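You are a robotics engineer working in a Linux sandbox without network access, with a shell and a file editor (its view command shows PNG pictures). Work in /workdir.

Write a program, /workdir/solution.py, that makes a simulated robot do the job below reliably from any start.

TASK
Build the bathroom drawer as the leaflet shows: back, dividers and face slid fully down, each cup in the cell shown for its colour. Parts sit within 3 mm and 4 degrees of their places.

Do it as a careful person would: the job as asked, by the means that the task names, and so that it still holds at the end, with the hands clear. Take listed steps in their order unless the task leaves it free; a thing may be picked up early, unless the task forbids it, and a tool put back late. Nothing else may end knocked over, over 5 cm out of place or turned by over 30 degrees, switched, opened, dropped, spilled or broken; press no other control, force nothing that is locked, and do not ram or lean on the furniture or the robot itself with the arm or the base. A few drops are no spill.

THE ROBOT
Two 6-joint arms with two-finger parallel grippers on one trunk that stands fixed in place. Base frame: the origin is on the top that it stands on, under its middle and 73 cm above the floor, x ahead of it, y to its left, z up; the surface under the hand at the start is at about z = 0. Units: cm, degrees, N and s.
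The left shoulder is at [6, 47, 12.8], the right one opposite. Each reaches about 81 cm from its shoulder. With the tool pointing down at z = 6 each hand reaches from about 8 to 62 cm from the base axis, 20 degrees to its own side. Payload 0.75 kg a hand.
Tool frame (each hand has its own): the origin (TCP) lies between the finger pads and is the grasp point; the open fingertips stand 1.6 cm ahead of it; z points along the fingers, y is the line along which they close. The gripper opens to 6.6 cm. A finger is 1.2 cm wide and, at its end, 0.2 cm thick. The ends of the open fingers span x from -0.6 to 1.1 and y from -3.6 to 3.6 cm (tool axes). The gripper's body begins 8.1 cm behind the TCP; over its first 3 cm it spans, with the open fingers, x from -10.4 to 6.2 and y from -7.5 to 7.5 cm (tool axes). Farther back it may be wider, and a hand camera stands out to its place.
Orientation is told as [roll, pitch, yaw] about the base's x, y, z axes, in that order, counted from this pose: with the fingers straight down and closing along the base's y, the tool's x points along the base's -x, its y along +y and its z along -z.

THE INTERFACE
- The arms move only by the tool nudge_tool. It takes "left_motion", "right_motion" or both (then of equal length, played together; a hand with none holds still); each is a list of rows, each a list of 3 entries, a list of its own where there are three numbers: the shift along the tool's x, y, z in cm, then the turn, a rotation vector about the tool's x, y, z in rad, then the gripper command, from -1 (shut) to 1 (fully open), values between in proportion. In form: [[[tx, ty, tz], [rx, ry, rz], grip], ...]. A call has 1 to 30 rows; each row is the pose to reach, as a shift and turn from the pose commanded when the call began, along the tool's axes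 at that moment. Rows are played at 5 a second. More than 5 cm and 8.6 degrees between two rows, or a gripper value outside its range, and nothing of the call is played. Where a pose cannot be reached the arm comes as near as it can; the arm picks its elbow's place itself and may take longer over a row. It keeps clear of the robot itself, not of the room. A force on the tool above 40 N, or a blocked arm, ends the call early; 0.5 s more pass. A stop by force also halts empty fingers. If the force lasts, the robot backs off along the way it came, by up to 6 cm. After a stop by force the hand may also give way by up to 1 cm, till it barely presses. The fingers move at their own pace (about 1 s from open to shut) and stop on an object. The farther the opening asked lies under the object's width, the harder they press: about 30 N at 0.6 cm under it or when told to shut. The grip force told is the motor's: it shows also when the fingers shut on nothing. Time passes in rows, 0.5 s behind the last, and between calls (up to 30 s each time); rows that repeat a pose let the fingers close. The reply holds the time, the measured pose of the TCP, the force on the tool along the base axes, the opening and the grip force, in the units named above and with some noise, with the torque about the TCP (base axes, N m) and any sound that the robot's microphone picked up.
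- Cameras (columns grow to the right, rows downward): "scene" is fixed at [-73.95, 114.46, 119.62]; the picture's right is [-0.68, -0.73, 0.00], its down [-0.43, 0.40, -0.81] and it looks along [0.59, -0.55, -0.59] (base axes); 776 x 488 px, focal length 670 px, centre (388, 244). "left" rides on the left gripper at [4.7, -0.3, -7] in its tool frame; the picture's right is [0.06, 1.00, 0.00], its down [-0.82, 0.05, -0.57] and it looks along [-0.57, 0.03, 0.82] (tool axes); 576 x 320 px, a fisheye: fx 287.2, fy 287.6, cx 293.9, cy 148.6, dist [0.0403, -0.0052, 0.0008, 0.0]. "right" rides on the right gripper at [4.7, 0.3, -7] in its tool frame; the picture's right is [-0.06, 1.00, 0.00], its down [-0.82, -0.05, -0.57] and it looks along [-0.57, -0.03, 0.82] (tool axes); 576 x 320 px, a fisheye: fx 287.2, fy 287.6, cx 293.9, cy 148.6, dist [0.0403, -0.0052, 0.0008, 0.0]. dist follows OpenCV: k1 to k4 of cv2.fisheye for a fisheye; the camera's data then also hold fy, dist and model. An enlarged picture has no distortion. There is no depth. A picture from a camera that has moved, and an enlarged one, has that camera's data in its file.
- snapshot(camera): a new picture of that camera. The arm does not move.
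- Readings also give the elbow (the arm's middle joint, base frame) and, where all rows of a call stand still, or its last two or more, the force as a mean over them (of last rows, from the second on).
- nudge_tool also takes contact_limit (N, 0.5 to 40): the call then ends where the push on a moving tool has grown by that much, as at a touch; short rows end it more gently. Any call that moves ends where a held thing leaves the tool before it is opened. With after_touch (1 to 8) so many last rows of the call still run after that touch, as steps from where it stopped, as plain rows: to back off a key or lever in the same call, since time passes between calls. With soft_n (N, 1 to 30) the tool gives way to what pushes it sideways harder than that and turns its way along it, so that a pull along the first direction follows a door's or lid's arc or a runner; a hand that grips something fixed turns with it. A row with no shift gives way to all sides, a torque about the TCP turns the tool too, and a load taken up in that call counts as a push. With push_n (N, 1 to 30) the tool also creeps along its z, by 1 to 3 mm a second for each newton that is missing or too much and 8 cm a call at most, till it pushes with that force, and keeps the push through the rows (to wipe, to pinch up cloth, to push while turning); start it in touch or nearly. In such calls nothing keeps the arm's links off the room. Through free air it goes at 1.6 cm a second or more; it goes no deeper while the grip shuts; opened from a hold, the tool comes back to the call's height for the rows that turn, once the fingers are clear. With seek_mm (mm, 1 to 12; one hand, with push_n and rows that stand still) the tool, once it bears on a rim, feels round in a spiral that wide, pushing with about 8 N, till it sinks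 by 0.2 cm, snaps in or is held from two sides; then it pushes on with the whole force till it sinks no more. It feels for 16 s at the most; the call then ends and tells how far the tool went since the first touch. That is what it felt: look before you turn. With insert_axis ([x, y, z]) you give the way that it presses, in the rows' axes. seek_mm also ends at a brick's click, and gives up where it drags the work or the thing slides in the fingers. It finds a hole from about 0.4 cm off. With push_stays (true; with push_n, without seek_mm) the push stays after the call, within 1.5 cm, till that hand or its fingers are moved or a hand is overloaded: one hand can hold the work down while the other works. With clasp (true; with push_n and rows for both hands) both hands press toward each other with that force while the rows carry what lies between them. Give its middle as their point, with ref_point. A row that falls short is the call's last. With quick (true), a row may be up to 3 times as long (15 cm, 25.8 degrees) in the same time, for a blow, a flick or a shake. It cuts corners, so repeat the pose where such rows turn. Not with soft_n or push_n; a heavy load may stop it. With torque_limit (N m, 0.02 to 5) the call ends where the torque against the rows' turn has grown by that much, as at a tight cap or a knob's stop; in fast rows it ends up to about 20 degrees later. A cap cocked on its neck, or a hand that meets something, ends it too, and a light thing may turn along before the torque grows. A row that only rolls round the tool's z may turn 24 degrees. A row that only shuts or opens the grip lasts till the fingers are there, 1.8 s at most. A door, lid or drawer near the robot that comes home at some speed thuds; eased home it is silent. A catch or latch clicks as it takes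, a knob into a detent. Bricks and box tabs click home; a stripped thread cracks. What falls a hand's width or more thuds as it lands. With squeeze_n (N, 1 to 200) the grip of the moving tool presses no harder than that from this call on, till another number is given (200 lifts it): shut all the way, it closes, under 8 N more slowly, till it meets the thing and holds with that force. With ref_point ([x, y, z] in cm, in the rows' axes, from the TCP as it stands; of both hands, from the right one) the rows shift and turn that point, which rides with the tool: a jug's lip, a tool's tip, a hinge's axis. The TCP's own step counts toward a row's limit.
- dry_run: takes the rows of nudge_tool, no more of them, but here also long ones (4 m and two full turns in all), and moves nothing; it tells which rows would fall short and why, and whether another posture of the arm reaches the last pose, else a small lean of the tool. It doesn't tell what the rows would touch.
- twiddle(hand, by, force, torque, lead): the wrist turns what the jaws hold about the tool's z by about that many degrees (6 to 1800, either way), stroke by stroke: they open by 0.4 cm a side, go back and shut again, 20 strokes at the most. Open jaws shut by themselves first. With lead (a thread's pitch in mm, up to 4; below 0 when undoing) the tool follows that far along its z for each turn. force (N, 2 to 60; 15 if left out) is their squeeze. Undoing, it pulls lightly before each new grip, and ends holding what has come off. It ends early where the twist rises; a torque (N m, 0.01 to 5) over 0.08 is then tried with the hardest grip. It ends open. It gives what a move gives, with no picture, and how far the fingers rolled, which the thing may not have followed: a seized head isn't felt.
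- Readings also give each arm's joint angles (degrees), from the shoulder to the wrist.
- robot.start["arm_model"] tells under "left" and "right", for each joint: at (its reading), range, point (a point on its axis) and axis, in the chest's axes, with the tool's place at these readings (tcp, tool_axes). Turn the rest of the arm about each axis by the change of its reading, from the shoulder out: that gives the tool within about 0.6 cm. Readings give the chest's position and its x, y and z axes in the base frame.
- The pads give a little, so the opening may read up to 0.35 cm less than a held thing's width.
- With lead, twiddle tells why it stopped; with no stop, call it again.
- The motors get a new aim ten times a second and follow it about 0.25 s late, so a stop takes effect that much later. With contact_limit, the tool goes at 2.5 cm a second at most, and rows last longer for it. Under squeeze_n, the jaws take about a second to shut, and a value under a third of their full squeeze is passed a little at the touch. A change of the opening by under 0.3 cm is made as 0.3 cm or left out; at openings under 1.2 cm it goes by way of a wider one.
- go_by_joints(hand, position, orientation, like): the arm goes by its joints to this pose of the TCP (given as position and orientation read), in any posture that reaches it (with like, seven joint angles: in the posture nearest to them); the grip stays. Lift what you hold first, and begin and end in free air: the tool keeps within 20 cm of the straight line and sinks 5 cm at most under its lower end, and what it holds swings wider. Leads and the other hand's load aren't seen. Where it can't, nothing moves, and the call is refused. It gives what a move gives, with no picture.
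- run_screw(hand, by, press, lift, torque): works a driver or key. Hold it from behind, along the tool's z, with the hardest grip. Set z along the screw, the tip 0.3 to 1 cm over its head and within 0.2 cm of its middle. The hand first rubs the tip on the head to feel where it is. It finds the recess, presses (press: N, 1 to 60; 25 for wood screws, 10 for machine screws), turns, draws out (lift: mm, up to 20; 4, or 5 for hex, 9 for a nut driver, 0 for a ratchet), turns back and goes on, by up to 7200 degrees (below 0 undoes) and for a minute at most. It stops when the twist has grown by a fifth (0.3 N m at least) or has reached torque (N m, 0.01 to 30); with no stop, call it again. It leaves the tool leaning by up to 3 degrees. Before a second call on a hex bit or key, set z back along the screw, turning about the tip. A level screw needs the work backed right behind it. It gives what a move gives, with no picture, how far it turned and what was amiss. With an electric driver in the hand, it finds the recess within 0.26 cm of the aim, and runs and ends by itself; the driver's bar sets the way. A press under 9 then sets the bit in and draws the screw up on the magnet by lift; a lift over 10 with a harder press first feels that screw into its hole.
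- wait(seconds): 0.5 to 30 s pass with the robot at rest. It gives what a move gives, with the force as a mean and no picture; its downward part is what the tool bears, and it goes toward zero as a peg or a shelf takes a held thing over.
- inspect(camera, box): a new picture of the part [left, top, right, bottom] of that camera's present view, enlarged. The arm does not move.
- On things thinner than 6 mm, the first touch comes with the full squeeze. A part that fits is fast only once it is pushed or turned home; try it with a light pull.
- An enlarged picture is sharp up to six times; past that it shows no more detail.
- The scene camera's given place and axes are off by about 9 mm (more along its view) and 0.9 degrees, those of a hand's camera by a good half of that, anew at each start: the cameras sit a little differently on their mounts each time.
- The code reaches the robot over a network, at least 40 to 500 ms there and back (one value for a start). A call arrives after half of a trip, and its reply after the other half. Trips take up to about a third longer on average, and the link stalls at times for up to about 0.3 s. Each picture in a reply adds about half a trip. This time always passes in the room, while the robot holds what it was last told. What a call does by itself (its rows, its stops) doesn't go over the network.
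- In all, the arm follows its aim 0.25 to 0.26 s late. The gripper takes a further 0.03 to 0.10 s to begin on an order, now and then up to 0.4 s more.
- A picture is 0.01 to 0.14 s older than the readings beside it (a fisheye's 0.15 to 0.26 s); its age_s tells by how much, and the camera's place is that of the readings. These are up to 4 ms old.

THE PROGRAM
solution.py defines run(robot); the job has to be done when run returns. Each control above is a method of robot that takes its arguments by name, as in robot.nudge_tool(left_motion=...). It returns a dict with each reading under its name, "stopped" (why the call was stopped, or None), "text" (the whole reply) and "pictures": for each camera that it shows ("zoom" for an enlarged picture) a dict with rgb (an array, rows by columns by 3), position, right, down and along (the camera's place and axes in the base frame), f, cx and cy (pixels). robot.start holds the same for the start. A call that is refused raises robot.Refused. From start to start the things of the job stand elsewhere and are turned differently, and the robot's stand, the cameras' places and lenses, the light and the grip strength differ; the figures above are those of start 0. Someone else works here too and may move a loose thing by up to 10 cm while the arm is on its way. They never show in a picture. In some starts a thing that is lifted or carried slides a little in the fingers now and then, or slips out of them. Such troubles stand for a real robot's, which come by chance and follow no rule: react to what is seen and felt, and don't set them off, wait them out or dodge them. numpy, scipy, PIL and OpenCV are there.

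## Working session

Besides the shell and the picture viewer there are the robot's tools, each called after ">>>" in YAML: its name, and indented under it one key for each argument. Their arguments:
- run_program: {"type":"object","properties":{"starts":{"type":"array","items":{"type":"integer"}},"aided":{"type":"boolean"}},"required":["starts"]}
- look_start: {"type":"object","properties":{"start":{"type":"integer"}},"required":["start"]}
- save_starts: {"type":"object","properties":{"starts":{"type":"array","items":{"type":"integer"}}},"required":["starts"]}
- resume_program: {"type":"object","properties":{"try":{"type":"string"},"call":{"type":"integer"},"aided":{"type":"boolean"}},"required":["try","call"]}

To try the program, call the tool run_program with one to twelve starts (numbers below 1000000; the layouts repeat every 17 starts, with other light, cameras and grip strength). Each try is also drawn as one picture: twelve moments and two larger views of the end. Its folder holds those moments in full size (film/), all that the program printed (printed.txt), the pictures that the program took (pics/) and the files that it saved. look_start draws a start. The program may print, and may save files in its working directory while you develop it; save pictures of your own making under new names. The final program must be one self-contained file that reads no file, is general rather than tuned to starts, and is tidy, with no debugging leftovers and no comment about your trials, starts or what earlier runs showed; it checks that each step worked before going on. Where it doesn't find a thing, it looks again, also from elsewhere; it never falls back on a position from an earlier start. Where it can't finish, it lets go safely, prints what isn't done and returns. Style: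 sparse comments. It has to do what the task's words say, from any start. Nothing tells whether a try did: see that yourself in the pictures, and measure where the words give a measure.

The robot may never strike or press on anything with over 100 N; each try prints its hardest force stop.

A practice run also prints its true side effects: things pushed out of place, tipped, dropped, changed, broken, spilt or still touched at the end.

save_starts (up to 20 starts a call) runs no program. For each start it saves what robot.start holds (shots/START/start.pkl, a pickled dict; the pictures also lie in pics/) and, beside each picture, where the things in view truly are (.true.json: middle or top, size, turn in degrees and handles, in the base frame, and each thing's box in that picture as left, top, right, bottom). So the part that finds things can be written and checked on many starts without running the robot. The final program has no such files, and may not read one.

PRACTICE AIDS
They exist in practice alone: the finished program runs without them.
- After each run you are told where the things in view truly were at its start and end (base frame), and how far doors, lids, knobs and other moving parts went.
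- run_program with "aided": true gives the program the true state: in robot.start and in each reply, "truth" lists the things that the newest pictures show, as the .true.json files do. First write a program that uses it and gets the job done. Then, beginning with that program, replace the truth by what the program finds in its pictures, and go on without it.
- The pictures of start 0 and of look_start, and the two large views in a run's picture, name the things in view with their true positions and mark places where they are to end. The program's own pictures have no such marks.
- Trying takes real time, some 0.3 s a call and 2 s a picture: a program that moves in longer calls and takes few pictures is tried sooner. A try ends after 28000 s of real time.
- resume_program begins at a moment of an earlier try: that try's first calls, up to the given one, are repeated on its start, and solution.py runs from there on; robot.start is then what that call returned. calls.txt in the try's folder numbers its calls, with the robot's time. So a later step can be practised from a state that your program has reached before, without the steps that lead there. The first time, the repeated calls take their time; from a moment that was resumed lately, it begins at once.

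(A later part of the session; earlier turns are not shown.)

View /workdir/view/m.png

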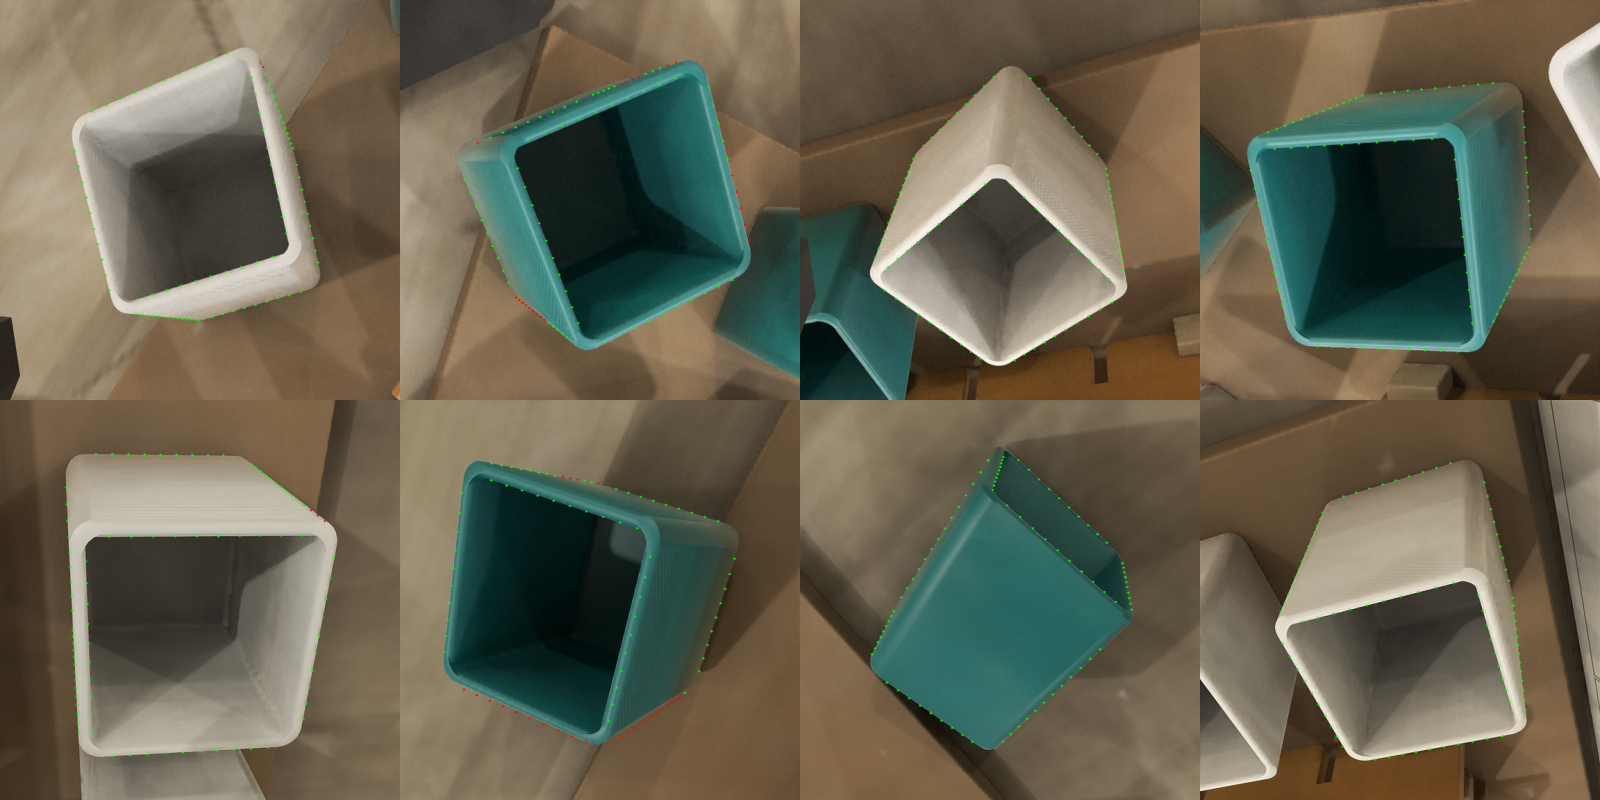

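```bash
cd /workdir && wc -l src/*.py exp/*.py && cat src/a_geom.py src/b_vision.py
```

```text
   160 src/a_geom.py
   361 src/b_vision.py
   124 src/c_parts.py
   274 src/d_arm.py
   165 src/e_plan.py
   216 src/f_scene.py
   217 src/g_grasp.py
   224 src/h_find.py
   165 src/i_job.py
    55 exp/base0.py
    48 exp/c1.py
    23 exp/e1.py
    22 exp/e2.py
    32 exp/e3.py
    27 exp/e4.py
    10 exp/e5.py
    22 exp/e6.py
    31 exp/e7.py
    27 exp/fit1.py
    24 exp/fit10.py
    56 exp/fit2.py
    37 exp/fit3.py
    53 exp/fit4.py
    31 exp/fit5.py
    20 exp/fit6.py
    27 exp/fit7.py
    28 exp/fit8.py
    34 exp/fit9.py
    67 exp/harness.py
    28 exp/j1.py
    14 exp/j2.py
    47 exp/par.py
    35 exp/pfit.py
     8 exp/t1.py
    25 exp/t2.py
    27 exp/t3.py
    41 exp/t4.py
  2805 total
import copy
import functools
import heapq
import itertools
import math

import cv2
import numpy as np
from scipy.spatial.transform import Rotation

# ---------------------------------------------------------------- geometry

EX, EY, EZ = np.eye(3)
DOWN = np.diag([-1.0, 1.0, -1.0])
rad, deg = np.radians, np.degrees


def unit(v):
    v = np.asarray(v, float)
    return v / (np.linalg.norm(v) + 1e-12)


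def rot(v):
    return cv2.Rodrigues(np.asarray(v, float).reshape(3, 1))[0]


def rotvec(R):
    return Rotation.from_matrix(R).as_rotvec()


def rx(a):
    c, s = math.cos(rad(a)), math.sin(rad(a))
    return np.array([[1, 0, 0], [0, c, -s], [0, s, c]])


def ry(a):
    c, s = math.cos(rad(a)), math.sin(rad(a))
    return np.array([[c, 0, s], [0, 1, 0], [-s, 0, c]])


def rz(a):
    c, s = math.cos(rad(a)), math.sin(rad(a))
    return np.array([[c, -s, 0], [s, c, 0], [0, 0, 1]])


def pose(p=(0, 0, 0), R=None):
    T = np.eye(4)
    T[:3, 3] = p
    if R is not None:
        T[:3, :3] = R
    return T


def inv(T):
    R = T[:3, :3].T
    return pose(-R @ T[:3, 3], R)


def apply(T, P):
    return np.asarray(P, float) @ T[:3, :3].T + T[:3, 3]


def shifted(T, d):
    return pose(T[:3, 3] + d, T[:3, :3])


def gap(A, B):
    """Distance in cm and angle in degrees between two poses."""
    c = (np.trace(A[:3, :3].T @ B[:3, :3]) - 1) / 2
    return float(np.linalg.norm(A[:3, 3] - B[:3, 3])), math.degrees(math.acos(max(-1, min(1, c))))


def blend(A, B, t):
    R = A[:3, :3] @ rot(t * rotvec(A[:3, :3].T @ B[:3, :3]))
    return pose(A[:3, 3] + t * (B[:3, 3] - A[:3, 3]), R)


def yaw_of(T):
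    return math.degrees(math.atan2(T[1, 0], T[0, 0]))


def tilt_of(T):
    return math.degrees(math.acos(max(-1, min(1, T[2, 2]))))


def wrap(a, period=360):
    return (a + period / 2) % period - period / 2


def axes_zy(z, y):
    z = unit(z)
    y = unit(y - z * np.dot(y, z))
    return np.column_stack([np.cross(y, z), y, z])


def tool_pose(position, orientation):
    r, p, y = orientation
    return pose(position, rz(y) @ ry(p) @ rx(r) @ DOWN)


def tool_angles(T):
    return Rotation.from_matrix(T[:3, :3] @ DOWN).as_euler("xyz", degrees=True)


class Chain:
    """Kinematics of one arm; joints as read, without the dummy third one."""

    def __init__(self, model, chest):
        keep = [0, 1, 3, 4, 5, 6]
        points = np.array(model["point"], float)
        self.limits = np.array(model["range"], float)[keep]
        self.shoulder = points[1] + np.asarray(chest, float)
        self.sign = float(np.sign(model["axis"][0][2]))
        self.upper = np.linalg.norm(points[3] - points[1])
        self.fore = np.linalg.norm(points[5] - points[3])
        self.hand = np.linalg.norm(np.array(model["tcp"]) - points[5])
        d = rz(-self.sign * model["at"][0]) @ (points[3] - points[1])
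        self.crank = math.degrees(math.atan2(d[0], d[2])) - model["at"][1]

    def links(self, q):
        s = self.sign
        R1 = rz(s * q[0])
        elbow = self.shoulder + R1 @ ry(q[1] + self.crank)[:, 2] * self.upper
        R3 = R1 @ ry(q[1] + q[2])
        wrist = elbow + R3[:, 2] * self.fore
        R = R3 @ rz(s * q[3]) @ ry(q[4]) @ rz(s * q[5])
        return elbow, wrist, pose(wrist + R[:, 2] * self.hand, R)

    def fk(self, q):
        return self.links(q)[2]

    def solve(self, T, margin=3.0):
        s = self.sign
        d = T[:3, 3] - T[:3, 2] * self.hand - self.shoulder
        r, dist = math.hypot(d[0], d[1]), np.linalg.norm(d)
        c = (dist ** 2 - self.upper ** 2 - self.fore ** 2) / (2 * self.upper * self.fore)
        if abs(c) >= math.cos(rad(4 * margin)):
            return []
        bend = math.acos(c)
        lift = math.atan2(r, d[2]) - math.atan2(self.fore * math.sin(bend), self.upper + self.fore * c)
        q1 = math.degrees(math.atan2(d[1], d[0]))
        q2 = math.degrees(lift) - self.crank
        q3 = math.degrees(bend) + self.crank
        W = (rz(q1) @ ry(q2 + q3)).T @ T[:3, :3]
        q5 = math.degrees(math.acos(max(-1, min(1, W[2, 2]))))
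        q4 = math.degrees(math.atan2(W[1, 2], W[0, 2]))
        q6 = math.degrees(math.atan2(W[2, 1], -W[2, 0]))
        found = [np.array([s * q1, q2, q3, s * q4, q5, s * q6]),
                 np.array([s * q1, q2, q3, s * wrap(q4 + 180), -q5, s * wrap(q6 + 180)])]
        return [q for q in found if self.room(q) >= margin]

    def room(self, q):
        return float(min((q - self.limits[:, 0]).min(), (self.limits[:, 1] - q).min()))

    def ik(self, T, near=None, margin=3.0):
        found = self.solve(T, margin)
        if near is None:
            found = [q for q in found if q[4] > 0]
            return found[0] if found else None
        return min(found, key=lambda q: np.abs(q - near).max(), default=None)


# ---------------------------------------------------------------- edge models and pictures

class Body:
    """Solid boxes and the edges to look for; rounded edges count only where they are the outline."""

    def __init__(self, boxes, edges, spacing=0.5, outline=(), solid=None):
        self.boxes = np.sort(np.array(boxes, float).reshape(-1, 2, 3), axis=1)
        self.solid = self.boxes if solid is None else np.sort(np.array(solid, float), axis=1)
        edges = list(edges) + [o[:2] for o in outline]
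        self.edges = np.array(edges, float).reshape(-1, 2, 3)
        points, along, index = [], [], []
        for k, (a, b) in enumerate(self.edges):
            length = np.linalg.norm(b - a)
            n = max(1, int(round(length / (spacing if length > 3 else 0.3))))
            points.append(a + np.outer((np.arange(n) + 0.5) / n, b - a))
            along.append(np.tile((b - a) / length, (n, 1)))
            index.append(np.full(n, k))
        self.points, self.along, self.index = np.vstack(points), np.vstack(along), np.concatenate(index)
        sides = np.zeros((len(self.edges), 2, 3))
        sides[len(sides) - len(outline):] = np.reshape([o[2:] for o in outline], (-1, 2, 3))
        self.sides = sides[self.index]
        self.low, self.high = self.solid[:, 0].min(0), self.solid[:, 1].max(0)
        self.middle = (self.low + self.high) / 2
        self.corners = np.array(list(itertools.product(*zip(self.low, self.high))))


def box_edges(low, high):
    corners = list(itertools.product(*zip(low, high)))
    return [(a, b) for a, b in itertools.combinations(corners, 2)
            if sum(u != v for u, v in zip(a, b)) == 1]


def hidden_by(boxes, T, points, eye, shrink=0.03):
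    Ti = inv(T)
    P, E = apply(Ti, points), apply(Ti, eye)
    d = P - E
    d = np.where(np.abs(d) < 1e-9, 1e-9, d)[:, None, :]
    t0, t1 = (boxes[None, :, 0] + shrink - E) / d, (boxes[None, :, 1] - shrink - E) / d
    near, far = np.minimum(t0, t1).max(2), np.maximum(t0, t1).min(2)
    return ((near < far) & (near < 1) & (far > 0)).any(1)


def camera_pose(picture):
    u, _, vt = np.linalg.svd(np.column_stack([picture["right"], picture["down"], picture["along"]]))
    return pose(picture["position"], u @ vt)


class View:
    """An undistorted picture with its camera's pose as read."""

    def __init__(self, picture):
        self.rgb = np.ascontiguousarray(picture["rgb"], np.uint8)
        self.f, self.c = float(picture["f"]), np.array([picture["cx"], picture["cy"]], float) - 0.5
        self.read = camera_pose(picture)
        self.T = self.read.copy()
        self.size = np.array(self.rgb.shape[1::-1])
        self.blocked = np.zeros(self.rgb.shape[:2], bool)
        log = np.log(self.rgb.astype(np.float32) + 14)
        mix = np.array([[0.3, 0.5, 0.2], [1.1, -1.1, 0], [0.4, 0.4, -0.8]], np.float32)
        self.feature = cv2.GaussianBlur(log @ mix.T, (0, 0), 0.8)
        self.explained, self.maps = self.blocked.copy(), {}

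    def pixels(self, C):
        return self.f * C[..., :2] / np.maximum(C[..., 2:], 1e-3) + self.c

    def project(self, P):
        return self.pixels(apply(inv(self.T), P))

    def rays(self, uv):
        d = (np.asarray(uv, float) - self.c) / self.f
        d = np.concatenate([d, np.ones(d.shape[:-1] + (1,))], -1) @ self.T[:3, :3].T
        return d / np.linalg.norm(d, axis=-1, keepdims=True)

    def on_level(self, uv, z):
        d = self.rays(uv)
        return self.T[:3, 3] + d * ((z - self.T[2, 3]) / np.minimum(d[..., 2:], -1e-3))

    def shows(self, uv, border=3):
        ok = ((uv > border) & (uv < self.size - 1 - border)).all(-1)
        ij = np.where(ok[..., None], uv, 0).astype(int)
        return ok & ~self.blocked[ij[..., 1], ij[..., 0]]

    def colours(self, uv, image=None):
        uv = np.asarray(uv, np.float32).reshape(-1, 1, 2)
        image = self.rgb if image is None else image
        return cv2.remap(image, uv, None, cv2.INTER_LINEAR, borderMode=cv2.BORDER_REPLICATE)[:, 0]

    def edge_maps(self, blur):
        """Edge strength by direction, saturated and spread over about `blur` pixels."""
        if blur not in self.maps:
            smooth = cv2.GaussianBlur(self.feature, (0, 0), 0.7)
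            gx, gy = (cv2.Sobel(smooth, cv2.CV_32F, a, 1 - a, scale=1 / 8) for a in (1, 0))
            xx, yy, xy = (gx * gx).sum(2), (gy * gy).sum(2), (gx * gy).sum(2)
            strength = (xx + yy) / (xx + yy + 0.03 ** 2) * 255
            strength[self.blocked | self.explained] = 0
            angle = (deg(0.5 * np.arctan2(2 * xy, xx - yy)) % 180).astype(np.uint8)
            kernel = cv2.getStructuringElement(cv2.MORPH_ELLIPSE, (2 * int(blur) + 1,) * 2)
            maps = []
            for k in range(12):
                near = np.exp(-(wrap(np.arange(256) + 0.5 - 15 * k, 180) / 14) ** 2).astype(np.float32)
                m = cv2.GaussianBlur(strength * cv2.LUT(angle, near), (0, 0), 1.0).astype(np.uint8)
                maps.append(cv2.GaussianBlur(cv2.dilate(m, kernel), (0, 0), 0.6 * blur))
            self.maps[blur] = np.array(maps)
        return self.maps[blur]

    def edge_scores(self, P, D, poses, blur):
        """Edge support of sample points for each of many poses in the camera's frame."""
        maps, poses = self.edge_maps(blur), np.asarray(poses, np.float32)
        P, D, scores = P.astype(np.float32), D.astype(np.float32), []
        for part in np.array_split(poses, max(1, len(poses) * len(P) // 200000)):
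            Rt = part[:, :3, :3].transpose(0, 2, 1)
            C, A = P @ Rt + part[:, None, :3, 3], D @ Rt
            uv = self.pixels(C)
            t = A[..., :2] * C[..., 2:] - C[..., :2] * A[..., 2:]
            bins = np.rint(np.arctan2(t[..., 0], -t[..., 1]) * (12 / np.pi)).astype(int) % 12
            ok = ((uv >= 0) & (uv < self.size - 1)).all(-1) & (C[..., 2] > 1)
            ij = np.where(ok[..., None], uv + 0.5, 0).astype(int)
            scores.append((maps[bins, ij[..., 1], ij[..., 0]] * ok).mean(1) / 255)
        return np.concatenate(scores)

    def nearest_edges(self, uv, normal, reach):
        """Offsets along the normals to the most plausible edges, and their weights."""
        n = int(reach) + 2
        steps = np.arange(-n, n + 1, dtype=np.float32)
        tangent = normal[:, ::-1] * [-1, 1]
        profile = 0
        for side in (-2.0, 0.0, 2.0):
            grid = (uv + side * tangent)[:, None] + steps[None, :, None] * normal[:, None]
            profile = profile + cv2.remap(self.feature, grid.astype(np.float32), None, cv2.INTER_LINEAR,
                                          borderMode=cv2.BORDER_REPLICATE) / 3
        g = np.linalg.norm(profile[:, 2:] - profile[:, :-2], axis=2) / 2
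        left, mid, right = g[:, :-2], g[:, 1:-1], g[:, 2:]
        offset = steps[2:-2] + 0.5 * (left - right) / np.minimum(left - 2 * mid + right, -1e-9)
        merit = mid ** 2 / (mid ** 2 + 0.03 ** 2) * ((mid >= left) & (mid > right) & (mid > 0.011))
        best = np.argmax(merit * np.exp(-np.minimum(np.abs(offset) / (0.8 * reach), 9) ** 2), 1)
        rows = np.arange(len(uv))
        weight = merit[rows, best]
        return np.where(weight > 0, offset[rows, best], 0), weight


class Thing:
    def __init__(self, body, T, name=""):
        self.body, self.T, self.name = body, T, name
        self.goal = self.colour = None

    @property
    def middle(self):
        return apply(self.T, self.body.middle)


def visible_samples(view, thing, others=()):
    P = apply(thing.T, thing.body.points)
    C = apply(inv(view.T), P)
    facing = (thing.body.sides * (apply(inv(thing.T), view.T[:3, 3]) - thing.body.points)[:, None]).sum(2)
    keep = np.flatnonzero((C[:, 2] > 2) & view.shows(view.pixels(C)) & (facing.prod(1) <= 0))
    for other in [thing] + [o for o in others if o is not thing]:
        if len(keep):
            keep = keep[~hidden_by(other.body.boxes, other.T, P[keep], view.T[:3, 3])]
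    return keep


def edge_lines(view, thing, keep):
    """Pixels and normals of edge samples, how fully they show, their world points and the pixels' gradients by those."""
    P = apply(thing.T, thing.body.points[keep])
    C = apply(inv(view.T), P)
    A = thing.body.along[keep] @ (view.T[:3, :3].T @ thing.T[:3, :3]).T
    t = A[:, :2] * C[:, 2:] - C[:, :2] * A[:, 2:]
    length = np.linalg.norm(t, axis=1, keepdims=True) + 1e-9
    normal = t[:, ::-1] * [-1, 1] / length
    G = np.column_stack([normal, -(normal * C[:, :2]).sum(1) / C[:, 2]]) * (view.f / C[:, 2:])
    return view.pixels(C), normal, np.clip(length[:, 0] / C[:, 2] / 0.4, 0, 1), P, G @ view.T[:3, :3].T


def match_edges(view, thing, keep, reach):
    uv, normal, shown, P, G = edge_lines(view, thing, keep)
    offset, weight = view.nearest_edges(uv, normal, reach)
    return offset, weight * shown, P, G


def crowding(body, keep):
    return np.sqrt(1 + np.bincount(body.index[keep])[body.index[keep]] / 8)


def vagueness(view, thing, others):
    """How far off, in cm, a thing's corners may be when fitted in this view."""
    keep = visible_samples(view, thing, others)
    H = np.eye(6) * 2.0
    if len(keep) >= 3:
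        _, _, shown, P, G = edge_lines(view, thing, keep)
        J = np.hstack([G, np.cross(P - thing.middle, G) / np.linalg.norm(thing.body.high - thing.body.middle)])
        H += J.T @ (J * (shown / crowding(thing.body, keep))[:, None])
    return math.sqrt(np.trace(np.linalg.inv(H)))


class Free:
    """A pose that a fit may change, with how far it is thought to be off (cm, degrees)."""

    def __init__(self, owners, pivot, shift, turn, axes=None):
        self.owners = owners if isinstance(owners, list) else [owners]
        self.pivot = np.array(pivot, float)
        self.sigma = np.concatenate([np.broadcast_to(shift, 3), rad(np.broadcast_to(turn, 3))])
        self.axes = np.eye(3) if axes is None else axes
        self.moved = np.zeros(6)

    def motion(self, step):
        R = rot(self.axes @ step[3:])
        return pose(self.pivot + self.axes @ step[:3] - R @ self.pivot, R)

    def move(self, step):
        M = self.motion(step)
        for owner in self.owners:
            owner.T = M @ owner.T
        self.pivot = self.pivot + self.axes @ step[:3]
        self.moved = self.moved + step


def refine(pairs, frees, others=(), reaches=(10, 6, 4, 2.5, 2.5)):
    """Fit the free poses to the edges of (view, thing) pairs; returns their covariance."""
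    n = 6 * len(frees)
    prior = np.concatenate([1 / f.sigma ** 2 for f in frees])
    H = np.diag(prior)
    for reach in reaches:
        rows, offsets, weights = [np.zeros((0, n))], [np.zeros(0)], [np.zeros(0)]
        for view, thing in pairs:
            keep = visible_samples(view, thing, others)
            if len(keep) < 3:
                continue
            offset, weight, P, G = match_edges(view, thing, keep, reach)
            J = np.zeros((len(keep), n))
            for k, free in enumerate(frees):
                sign = any(o is thing for o in free.owners) - any(o is view for o in free.owners)
                J[:, 6 * k:6 * k + 6] = sign * np.hstack([G @ free.axes, np.cross(P - free.pivot, G) @ free.axes])
            rows.append(J), offsets.append(offset), weights.append(weight / crowding(thing.body, keep))
        J, r, w = np.vstack(rows), np.concatenate(offsets), np.concatenate(weights)
        moved = np.concatenate([f.moved for f in frees])
        step = np.zeros(n)
        for scale in (0.6 * reach, 0.35 * reach, 0.25 * reach, 0.25 * reach):
            k = w / (1 + ((r - J @ step) / scale) ** 2) ** 2 / max(0.7, 0.2 * reach) ** 2
            H = J.T @ (J * k[:, None]) + np.diag(prior)
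            step = np.linalg.solve(H, J.T @ (k * r) - prior * moved)
        for k, free in enumerate(frees):
            free.move(step[6 * k:6 * k + 6])
    return np.linalg.inv(H)


def support(view, thing, others=()):
    """Share of the thing's visible edge samples that lie on an edge, and their number."""
    keep = visible_samples(view, thing, others)
    if len(keep) < 3:
        return 0.0, 0
    offset, weight, _, _ = match_edges(view, thing, keep, 2.5)
    return float(np.mean(np.sqrt(weight) * np.exp(-(offset / 1.3) ** 2))), len(keep)


def motions(free, steps):
    R = Rotation.from_rotvec(steps[:, 3:] @ free.axes.T).as_matrix()
    M = np.tile(np.eye(4), (len(steps), 1, 1))
    M[:, :3, :3], M[:, :3, 3] = R, free.pivot + steps[:, :3] @ free.axes.T - R @ free.pivot
    return M


def search(pairs, free, others=(), blur=5, count=4000, tries=4):
    """Find a pose that may be far off: score random guesses, improve the best, keep the one that fits."""
    rng = np.random.default_rng(1)
    samples = []
    for view, thing in pairs:
        keep = visible_samples(view, thing, others)
        if len(keep) >= 3:
            samples.append((view, thing, keep))
    total = sum(len(keep) for _, _, keep in samples)
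    if not total:
        return 0.0
    samples = [(v, t, keep[::1 + total // 220]) for v, t, keep in samples]

    def score(steps, spread):
        M, result = motions(free, steps), 0
        for view, thing, keep in samples:
            between = np.linalg.inv(M) if any(o is view for o in free.owners) else M
            result = result + len(keep) * view.edge_scores(
                thing.body.points[keep], thing.body.along[keep], inv(view.T) @ between @ thing.T, spread)
        return result / sum(len(s[2]) for s in samples) - 0.002 * ((steps / free.sigma) ** 2).sum(1)

    steps = rng.normal(size=(count, 6)) * free.sigma
    steps[0] = 0
    steps = steps[np.argsort(-score(steps, blur))[:12]]
    for width, spread in ((0.3, blur), (0.2, blur), (0.12, blur), (0.08, 2), (0.05, 2)):
        cloud = steps[:, None] + rng.normal(size=(len(steps), 50, 6)) * free.sigma * width
        cloud[:, 0] = steps
        scores = score(cloud.reshape(-1, 6), spread).reshape(len(steps), -1)
        steps = cloud[np.arange(len(steps)), scores.argmax(1)]
    start = [o.T for o in free.owners], free.pivot, free.moved
    results = []
    for step in [np.zeros(6), *steps[np.argsort(-scores.max(1))[:tries]]]:
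        free.move(step)
        refine(pairs, [free], others, (7, 5, 3.5, 2.5))
        shares = np.array([support(v, t, others) for v, t in pairs])
        fit = shares[:, 0] @ shares[:, 1] / max(shares[:, 1].sum(), 0.7 * total)
        results.append((fit - 0.002 * ((free.moved / free.sigma) ** 2).sum(),
                        ([o.T for o in free.owners], free.pivot, free.moved)))
        restore(free, start)
    fit, best = max(results, key=lambda r: r[0])
    restore(free, best)
    return float(fit)


def restore(free, state):
    for owner, T in zip(free.owners, state[0]):
        owner.T = T
    free.pivot, free.moved = state[1:]


def explain(view, things):
    """Leaves the edges of known things out of later searches in this picture."""
    mask = np.zeros(view.blocked.shape, np.uint8)
    for thing in things:
        keep = visible_samples(view, thing, things)
        P, D = apply(thing.T, thing.body.points[keep]), 0.3 * thing.body.along[keep] @ thing.T[:3, :3].T
        ends = np.stack([view.project(P - D), view.project(P + D)], 1)
        cv2.polylines(mask, list(np.rint(ends).astype(np.int32)), False, 1, 5)
    view.explained, view.maps = mask > 0, {}


def sweep(views, body, rests, spots, blur=6, samples=70):
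    """Edge evidence for a body in each resting pose (rows) with its middle over each spot (columns)."""
    total, weight = np.zeros((2, len(rests), len(spots)))
    tiles = np.unique(np.floor(spots[:, :2] / 14), axis=0, return_inverse=True)[1].ravel()
    for tile in np.unique(tiles):
        here = np.flatnonzero(tiles == tile)
        for k, rest in enumerate(rests):
            poses = np.tile(rest, (len(here), 1, 1))
            poses[:, :3, 3] += spots[here]
            middles = apply(rest, body.middle) + spots[here]
            for view in views:
                seen = view.shows(view.project(middles), 15)
                if not seen.any():
                    continue
                keep = visible_samples(view, Thing(body, shifted(rest, spots[here[seen]].mean(0))))
                if len(keep) < 20:
                    continue
                keep = keep[np.linspace(0, len(keep) - 1, samples).astype(int)]
                total[k, here[seen]] += view.edge_scores(body.points[keep], body.along[keep],
                                                         inv(view.T) @ poses[seen], blur)
                weight[k, here[seen]] += 1
    return total / (weight + 0.4)


def resting(body, R):
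    """The body turned by R, lying on z = 0 with its middle over the origin."""
    corners = np.array([c for box in body.solid for c in itertools.product(*zip(*box))]) @ R.T
    return pose([*-(R @ body.middle)[:2], -corners[:, 2].min()], R)


def grid(xs, ys, step):
    return np.array([(x, y, 0) for x in np.arange(*xs, step) for y in np.arange(*ys, step)], float)


def fit_of(views, thing, others):
    shares = np.array([(0, 0)] + [support(view, thing, others) for view in views])
    return float(shares[:, 0] @ shares[:, 1] / max(shares[:, 1].sum(), 0.3 * len(thing.body.points)))
```

```bash
cd /workdir && cat src/c_parts.py src/d_arm.py
```

```text
# ---------------------------------------------------------------- the kit, measured in cm

BOARD_TOP = 1.2
FLOOR, RIM, PITCH = 0.6, 7.0, 6.05
LONG_ROWS, BACK_ROW, MIDDLE_ROW = (6.95, 13.0), 19.2, 9.975


def mirrored(items, signs=(-1, 1, 1)):
    return list(items) + [np.array(item) * signs for item in items]


def make_shell():
    """Origin: bottom middle of the outer front; y runs to the back."""
    wide, deep, inner, slot, front = 13.0, 20.7, 11.8, 12.3, 1.2
    cuts = [0] + [y + s * w for y, w in zip(LONG_ROWS + (BACK_ROW,), (0.33, 0.33, 0.48)) for s in (-1, 1)] + [deep]
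    boxes = [((slot, 0, 0), (wide, deep, RIM - 0.2)), ((slot + 0.2, 0, 0), (wide, deep, RIM)),
             ((7.95, -0.6, 0), (9.05, 0, 4.6))]
    edges = [((wide, 0, RIM), (wide, deep, RIM)), ((wide, 0, 0), (wide, deep, 0)),
             ((wide, 0, 0), (wide, 0, RIM)), ((wide, deep, 0), (wide, deep, RIM)),
             ((inner, front, FLOOR), (inner, front, RIM)), ((inner, deep, FLOOR), (inner, deep, RIM)),
             ((inner, 0, RIM), (wide, 0, RIM)), ((inner, deep, RIM), (wide, deep, RIM)),
             ((7.7, -0.6, 0), (7.7, -0.6, 4.5)), ((9.3, -0.6, 0), (9.3, -0.6, 4.5)), ((7.7, -0.6, 0), (9.3, -0.6, 0))]
    for k, (a, b) in enumerate(zip(cuts[::2], cuts[1::2])):
        top_a, top_b = a + 0.2 * (k > 0), b - 0.2 * (k < 3)
        boxes += [((inner, a, 0), (slot + 0.1, b, RIM - 0.2)), ((inner, top_a, 0), (slot, top_b, RIM))]
        if k < 3:
            edges += [((inner, max(top_a, front), RIM), (inner, top_b, RIM)), ((slot, top_a, RIM), (slot, top_b, RIM)),
                      ((inner, b, FLOOR), (inner, b, RIM - 0.2)), ((inner, max(a, front), FLOOR), (inner, b, FLOOR))]
        if k > 0:
            edges.append(((inner, a, FLOOR), (inner, a, RIM - 0.2)))
    across = [(inner, 0, RIM), (inner, front, RIM), (wide, 0, 0), (wide, deep, 0), (inner, deep, FLOOR),
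              (inner, front, FLOOR)]
    middle = [((-wide, 0, 0), (wide, deep, FLOOR)), ((-inner, 0, 0), (inner, front, RIM))]
    walls = [((inner, 0, 0), (wide, deep, RIM)), ((7.7, -0.6, 0), (9.3, 0, 5.3))]
    return Body(mirrored(boxes) + middle, mirrored(edges) + [((-x, y, z), (x, y, z)) for x, y, z in across],
                solid=mirrored(walls) + middle)


def make_divider(half, slots, slotted_top):
    """Origin: middle of the bottom edge."""
    t, height = 0.3, 4.5
    xs = [-half] + [c + s * 0.34 for c in slots for s in (-1, 1)] + [half]
    plain, slotted = (0, height) if slotted_top else (height, 0)
    root, mouth = (slotted + (plain - slotted) * d / height for d in (2.3, 0.2))
    boxes = [((-half, -t, plain), (half, t, root))]
    edges = [((-half, t, plain), (half, t, plain)), ((-half, t, 0), (-half, t, height)), ((half, t, 0), (half, t, height))]
    for a, b in zip(xs[::2], xs[1::2]):
        boxes.append(((a, -t, 0), (b, t, height)))
        edges.append(((a + 0.2 * (a > -half), t, slotted), (b - 0.2 * (b < half), t, slotted)))
    for a, b in zip(xs[1:-1:2], xs[2:-1:2]):
        edges += [((a, t, mouth), (a, t, root)), ((b, t, mouth), (b, t, root)), ((a, t, root), (b, t, root))]
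    ends = [((x, -t, z), (x, t, z)) for x in (-half, half) for z in (0, height)]
    return Body(boxes, mirrored(edges, (1, -1, 1)) + ends, solid=[((-half, -t, 0), (half, t, height))])


def make_face():
    """Origin: middle of the bottom edge of the side that meets the shell."""
    panel, bar = ((-14, -1.6, 0), (14, 0, 9.5)), ((-5.5, -4.1, 4.9), (5.5, -3.3, 5.7))
    slot = [((7.96, 0, 0.6), (7.96, 0, 5.5)), ((9.04, 0, 0.6), (9.04, 0, 5.5)), ((7.96, 0, 5.5), (9.04, 0, 5.5))]
    return Body([panel, bar] + mirrored([((4.4, -3.4, 4.95), (5.1, -1.6, 5.65))]),
                box_edges(*panel) + box_edges(*bar) + mirrored(slot))


def make_cup():
    boxes, edges, outline = [((-2.35, -2.35, 0.1), (2.35, 2.35, 0.4))], [], []
    for k in range(4):
        turn = rz(90 * k).T
        edges += [np.array(e) @ turn for e in (((2.62, -2.05, 6.15), (2.62, 2.05, 6.15)),
                                               ((2.32, -1.95, 6.18), (2.32, 1.95, 6.18)),
                                               ((2.43, -1.85, 0.27), (2.43, 1.85, 0.27)))]
        outline.append(np.array(((2.31, 2.31, 0.4), (2.5, 2.5, 5.9), (1, 0, -0.03), (0, 1, -0.03))) @ turn)
        for z0, z1, out in ((0.1, 2, 2.36), (2, 4, 2.42), (4, 6.1, 2.48)):
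            boxes.append(np.array(((out - 0.16, 0.1 - out, z0), (out, out - 0.1, z1))) @ turn)
    return Body(boxes, edges, 0.4, outline, [((-2.58, -2.58, 0), (2.58, 2.58, 6.2))])


def make_leaflet():
    """Origin: middle of the foot; x to the reader's right, y up the sheet."""
    def frame(x0, y0, x1, y1):
        c = [(x0, y0, 0), (x1, y0, 0), (x1, y1, 0), (x0, y1, 0)]
        return list(zip(c, c[1:] + c[:1]))
    lines = [((x, 0.7, 0), (x, 27.2, 0)) for x in (-10.2, -0.15, 9.85)] + [((-20, 13.95, 0), (20, 13.95, 0))]
    drawing = frame(10.65, 3.72, 19.2, 10.52) + [((13.15, 2.5, 0), (16.7, 2.5, 0)), ((10.3, 3.2, 0), (19.5, 3.2, 0))]
    return Body([((-21, 0, -0.6), (21, 30, -0.1))], frame(-21, 0, 21, 30) + lines + drawing * 3, 1.0,
                solid=[((-21, 0, -6), (21, 30, 0))])


def make_fingers(width):
    """The fingertips' outline as the hand's own camera sees it, in the tool frame."""
    y = width / 2 - 0.01
    edges = [((0.83, y, 1.61), (-0.15, y, 1.61)), ((0.83, y + 0.22, 1.61), (1.43, y + 1.53, -1.39)),
             ((-0.15, y, 1.61), (-1.97, y + 0.51, -3.39))]
    return Body([((0, 0, -30), (0.1, 0.1, -29))], mirrored(edges, (1, -1, 1)), 0.3)


SHELL, FACE, CUP, LEAFLET = make_shell(), make_face(), make_cup(), make_leaflet()
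LONG = make_divider(12.25, (-PITCH, 0, PITCH), True)
SHORT = make_divider(8.7, (-PITCH / 2, PITCH / 2), False)
BACK = Body([((-12.25, -0.45, 0), (12.25, 0.45, 6.4))], box_edges((-12.25, -0.45, 0), (12.25, 0.45, 6.4)))

# Where each plate's rack stands on the board.
RACKS = [("back", BACK, (0, -28.83)), ("long divider", LONG, (0, -20.03)), ("long divider", LONG, (0, -24.33)),
         ("short divider", SHORT, (2, 19.03)), ("short divider", SHORT, (2, 23.03)),
         ("short divider", SHORT, (2, 27.03)), ("face", FACE, (0, -33.3))]


def make_board():
    slab, blocks = ((-15, -39, 0), (15, 39, BOARD_TOP)), []
    for _, body, (x, y) in RACKS:
        (_, near, _), (half, far, _) = body.boxes[0]
        for end in (x - half + 1.4, x + half - 1.4):
            for a, b in ((far + 0.09, far + 0.86), (near - 0.86, near - 0.09)):
                blocks.append(((end - 0.9, y + a, BOARD_TOP), (end + 0.9, y + b, BOARD_TOP + 1.6)))
    edges = [e for box in [slab] + blocks for e in box_edges(*box) if min(e[0][2], e[1][2]) == box[1][2]]
    return Body([slab] + blocks, edges, 0.7)


BOARD = make_board()


def cell_middle(column, row):
    return np.array([(column - 1.5) * PITCH, MIDDLE_ROW + (row - 1) * PITCH, FLOOR])


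# ---------------------------------------------------------------- the arms

class Trouble(Exception):
    """A step could not be done as planned."""


class NoWay(Trouble):
    """A move could not be planned, so nothing has moved."""


class Linkage:
    """An arm as it truly is: the given chain plus errors in joints, base, lengths and camera mount."""

    SPREAD = np.array([1.2, 0.8, 0.8, 3.5, 2.5, 4.5] + [0.5] * 3 + [0.4] * 2 + [0.07] * 2 + [0.55] * 3 + [0.5] * 3)

    def __init__(self, given, given_mount, errors=np.zeros(19)):
        self.given, self.given_mount, self.errors = given, given_mount, errors
        self.chain = copy.copy(given)
        self.chain.upper += errors[11]
        self.chain.fore += errors[12]
        self.chain.limits = np.column_stack([given.limits[:, 0] + np.maximum(errors[:6], 0),
                                             given.limits[:, 1] + np.minimum(errors[:6], 0)])
        self.chain.limits[4, 0] = 8
        self.base = pose(given.shoulder + errors[6:9], rot(rad([*errors[9:11], 0]))) @ pose(-given.shoulder)
        self.unbase = inv(self.base)
        self.mount = pose(given_mount[:3, 3] + errors[13:16], rot(rad(errors[16:])) @ given_mount[:3, :3])

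    def links(self, q):
        elbow, wrist, T = self.chain.links(q + self.errors[:6])
        return apply(self.base, elbow), apply(self.base, wrist), self.base @ T

    def fk(self, q):
        return self.base @ self.chain.fk(q + self.errors[:6])

    def ik(self, T, margin=3.0):
        q = self.chain.ik(self.unbase @ T, margin=margin)
        return None if q is None else q - self.errors[:6]


class Arm:
    """Moves one arm along joint paths, leading its soft, sticky joints by their sag and play."""

    SAG = np.array([0, 0.35, 0.35, 1.7, 0.9, 0])
    PLAY = np.array([0.3, 0.42, 0.28, 0.15, 0.2, 0.36])
    PLAY_BY_LOAD = np.array([0, 0.1, 0.1, 0, 0, 0])

    def __init__(self, robot, side):
        self.robot, self.side, self.other = robot, side, None
        self.given = Chain(robot.start["arm_model"][side], robot.start["chest position"])
        self.note(robot.start)
        self.lens = {k: v for k, v in robot.start["pictures"][side].items() if k != "rgb"}
        self.linkage = Linkage(self.given, inv(self.read) @ camera_pose(self.lens))
        self.opening = self.width
        self.held, self.in_hand = None, None
        self.bias = np.zeros(6)
        self.guess_aim()

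    def note(self, reply):
        side = self.side
        self.read = tool_pose(reply[side + "_position"], reply[side + "_orientation"])
        self.q = self.joints_at(self.read, np.delete(reply[side + "_joint angles"], 2))
        self.width = reply[side + "_grip_width"]
        self.force = np.array(reply[side + "_contact_force"])

    def joints_at(self, T, near):
        q = self.given.ik(T, near, margin=-1)
        return q if q is not None and np.abs(q - near).max() < 5 else np.array(near, float)

    def call(self, control, **arguments):
        reply = getattr(self.robot, control)(**arguments)
        for arm in (self, self.other):
            arm.note(reply)
            if arm.held:
                arm.held.T = arm.tool @ arm.in_hand
        return reply

    @property
    def tool(self):
        return self.linkage.fk(self.q)

    def slack(self, q):
        """How far gravity drags each joint from its aim, and the half width of its play."""
        def energy(angles):
            elbow, wrist, T = self.given.links(angles)
            return (0.9 * elbow[2] + 1.6 * wrist[2] + 9 * T[2, 2]) / 30
        here, load = energy(q), np.zeros(6)
        for j in range(1, 5):
            load[j] = (here - energy(q + 0.1 * np.eye(6)[j])) / rad(0.1)
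        return self.SAG * load, self.PLAY + self.PLAY_BY_LOAD * np.abs(load)

    def guess_aim(self):
        self.lean = np.zeros(6)
        self.aim, self.anchored = self.q - self.slack(self.q)[0], False

    def anchor(self):
        """Makes the commanded pose known again; only in free air."""
        T = self.given.fk(self.aim)
        try:
            self.call("go_by_joints", hand=self.side, position=T[:3, 3].tolist(),
                      orientation=tool_angles(T).tolist(), like=np.insert(self.aim, 2, 0).tolist())
            self.anchored = True
        except self.robot.Refused:
            pass

    def play(self, aims, **options):
        """Sends joint aims as rows; returns why the robot stopped, if it did."""
        poses, kept = [self.given.fk(self.aim)], [self.aim]
        for aim in aims:
            start, (far, turn) = kept[-1], gap(poses[-1], self.given.fk(aim))
            n = max(1, math.ceil(max(far / 4.7, turn / 8)))
            kept += [start + (aim - start) * (k + 1) / n for k in range(n)]
            poses += [self.given.fk(a) for a in kept[-n:]]
        grip = float(np.clip(self.opening / 3.3 - 1, -1, 1))
        for first in range(0, len(poses) - 1, 30):
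            steps = inv(poses[first]) @ np.array(poses[first + 1:first + 31])
            rows = [[D[:3, 3].tolist(), rotvec(D[:3, :3]).tolist(), grip] for D in steps]
            stopped = self.call("nudge_tool", **{self.side + "_motion": rows}, **options)["stopped"]
            self.aim = kept[first + len(rows)]
            if stopped or np.abs(self.aim - self.q).max() > 7:
                self.guess_aim()
                return stopped or "the arm fell short"
        return None

    def follow(self, path, touching=False, **options):
        aims, q, lean, start = [], self.q, self.lean, self.q
        sag, play = self.slack(q)
        moved = np.zeros(6, bool)
        for target in path:
            moving = np.abs(target - q) > 0.035
            moved |= moving
            lean, q = np.where(moving, np.sign(target - q), lean), np.where(moving, target, q)
            sag, play = self.slack(q)
            aims.append(np.where(moved, q - sag + self.bias + lean * play, self.aim))
        stopped = self.play(aims, **options)
        if not stopped and not touching:
            lead = self.aim - self.q + sag
            slid = moved & (np.abs(self.q - start) > 0.06)
            self.bias += 0.3 * (np.where(slid, lead - lean * play, np.clip(self.bias, lead - play, lead + play)) - self.bias)
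            self.lean = lean
        return stopped

    def shiver(self, path, amounts, **options):
        """Follows a path with every joint's aim swinging across its play, which frees the joints to yield."""
        aims = []
        for k, (q, amount) in enumerate(zip(path, amounts)):
            sag, play = self.slack(q)
            swing = 1 - 2 * ((k + np.array([0, 1, 3, 2, 1, 2])) // 2 % 2)
            aims.append(q - sag + self.bias + amount * play * swing)
        self.lean = np.zeros(6)
        return self.play(aims, **options)

    def line(self, A, B, step=0.8, turn=2.5, margin=1.0):
        """Joint path of a straight move of the tool, or None where the arm cannot make it."""
        far, angle = gap(A, B)
        n = max(1, math.ceil(max(far / step, angle / turn)))
        path = [self.linkage.ik(blend(A, B, k / n), margin) for k in range(n + 1)]
        if any(q is None for q in path) or np.abs(np.diff(path, axis=0)).max() > 25:
            return None
        return path[1:]

    def move(self, T, step=0.8, **options):
        path = self.line(self.tool, T, step, 3 * step, 0.2)
        if path is None:
            raise NoWay(f"the {self.side} arm cannot make a straight move")
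        return self.follow(path + path[-1:], **options)

    def settle(self, T, within=0.1, tries=3):
        """Comes to rest at a pose in free air, in the middle of each joint's play."""
        q = self.linkage.ik(T, 0.2)
        if q is None:
            raise NoWay(f"the {self.side} arm cannot reach a pose")
        for k in range(tries):
            stopped = self.shiver([q] * 15, [*np.linspace(1.45, 0.45, 14), 0])
            if stopped:
                return stopped
            self.bias = self.bias + (q - self.q) * (0.7, 0.4, 0.3)[min(k, 2)]
            print("    settle", delta(T, self.tool), self.bias)  #D
            far, angle = gap(self.tool, T)
            if far < within and angle < 3 * within:
                break
        return None

    def travel(self, corners, pace=1.0):
        path, q = [], self.q
        for corner in corners:
            far, angle = gap(self.given.fk(q), self.given.fk(corner))
            rows = max(far / 3.6, angle / 6.0, np.abs(corner - q).max() / 6.5) / pace
            n = math.ceil(rows) + 2
            speed = np.minimum(1, np.minimum(np.arange(n) + 0.7, np.arange(n, 0, -1) - 0.5) / 2)
            path += [q + (corner - q) * t for t in np.cumsum(speed) / speed.sum()]
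            q = corner
        return self.follow(path)

    def set_grip(self, opening, squeeze=200):
        rows = 2 + int(abs(opening - self.width) / 1.5)
        self.opening = opening
        return self.play([self.aim] * rows, squeeze_n=squeeze)

    def to_fisheye(self, C):
        radial = np.hypot(C[:, 0], C[:, 1]) + 1e-9
        theta = np.arctan2(radial, C[:, 2])
        bent = theta * np.polyval([*self.lens["dist"][::-1], 1], theta ** 2)
        return self.lens["f"] * C[:, :2] * (bent / radial)[:, None] + [self.lens["cx"], self.lens["cy"]]

    def finger_mask(self, view):
        mask = np.zeros(view.blocked.shape, np.uint8)
        for sign in (-1, 1):
            corners = [(x, sign * (self.width / 2 + y), 1.65 - d) for d in (0, 5.2, 7.4)
                       for x in (-0.15 - 0.365 * d, 0.85 + 0.21 * d) for y in (0.07 * d, 0.24 + 0.46 * d)]
            uv = view.pixels(apply(inv(self.linkage.mount), corners))
            cv2.fillConvexPoly(mask, cv2.convexHull(np.clip(uv, -9000, 9000).astype(np.int32)), 1)
        return cv2.dilate(mask, np.ones((11, 11))) > 0

    def blank_view(self):
        """An empty stand-in for a picture, to judge a viewpoint by."""
        view = View(dict(self.lens, rgb=np.zeros((400, 400, 3)), f=300, cx=200, cy=300))
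        view.blocked = self.finger_mask(view)
        return view

    def picture(self, points=None):
        """An enlarged picture round the given world points, or a wide one."""
        self.call("wait", seconds=0.5)
        uv = np.array([[-0.8, -0.4], [0.8, -0.3]])
        if points is not None:
            C = apply(inv(self.tool @ self.linkage.mount), points)
            uv = np.clip(C[:, :2] / np.maximum(C[:, 2:], 1), [-1, -1.1], [1, 0.6])
        middle = np.maximum((uv.min(0) + uv.max(0)) / 2, [-1, -0.42])
        half = max(np.abs(uv - middle).max() + 0.06, 0.2)
        strip = self.to_fisheye(np.array([[middle[0] + s * half, middle[1], 1] for s in (-1, 0, 1)]))
        box = np.clip([strip.min(0) - [0, 12], strip.max(0) + [0, 12]], 0, [576, 320]).astype(int).ravel().tolist()
        view = View(self.robot.inspect(camera=self.side, box=box)["pictures"]["zoom"])
        view.arm, view.q = self, self.joints_at(view.read @ inv(self.linkage.given_mount), self.q)
        view.T = self.linkage.fk(view.q) @ self.linkage.mount
        view.blocked, view.others = self.finger_mask(view), arm_things(self.other)
        return view


def pose_error(A, B):
    return np.concatenate([A[:3, 3] - B[:3, 3], rotvec(A[:3, :3] @ B[:3, :3].T)])


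def whitener(covariance, shift, turn):
    return np.linalg.cholesky(np.linalg.inv(covariance + np.diag([shift ** 2] * 3 + [rad(turn) ** 2] * 3))).T


def calibrate(arms, views, mounts):
    """Fits both arms to the camera poses found from the kit; returns the shift that brings the kit's frame to theirs."""
    def parts(x):
        links = {arm: Linkage(arm.given, arm.linkage.given_mount, e) for arm, e in zip(arms, x[3:].reshape(2, -1))}
        return links, pose([x[0], x[1], 0], rz(x[2]))

    def residuals(x):
        links, frame = parts(x)
        r = [v.weight @ pose_error(links[v.arm].fk(v.q) @ links[v.arm].mount, frame @ v.T) for v in views]
        r += [weight @ pose_error(links[arm].mount, mount) for arm, (mount, weight) in mounts.items()]
        return np.concatenate(r)

    spread = np.concatenate([[9, 9, 15], Linkage.SPREAD, Linkage.SPREAD])
    x = np.concatenate([np.zeros(3)] + [arm.linkage.errors for arm in arms])
    trust = 1.0
    for k in range(6):
        r = residuals(x)
        if k < 2:
            J = np.column_stack([(residuals(x + d) - r) / 1e-3 for d in 1e-3 * np.eye(len(x))])
        else:
            trust = np.repeat(1 / (1 + (r.reshape(-1, 6) ** 2).mean(1) / 4), 6)
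        H = (J.T * trust) @ J + np.diag(spread ** -2)
        x = x - np.linalg.solve(H, J.T @ (trust * r) + x / spread ** 2)
    links, frame = parts(x)
    for arm in arms:
        arm.linkage = links[arm]
    return frame, np.sqrt((residuals(x).reshape(-1, 6) ** 2).mean(1))
```

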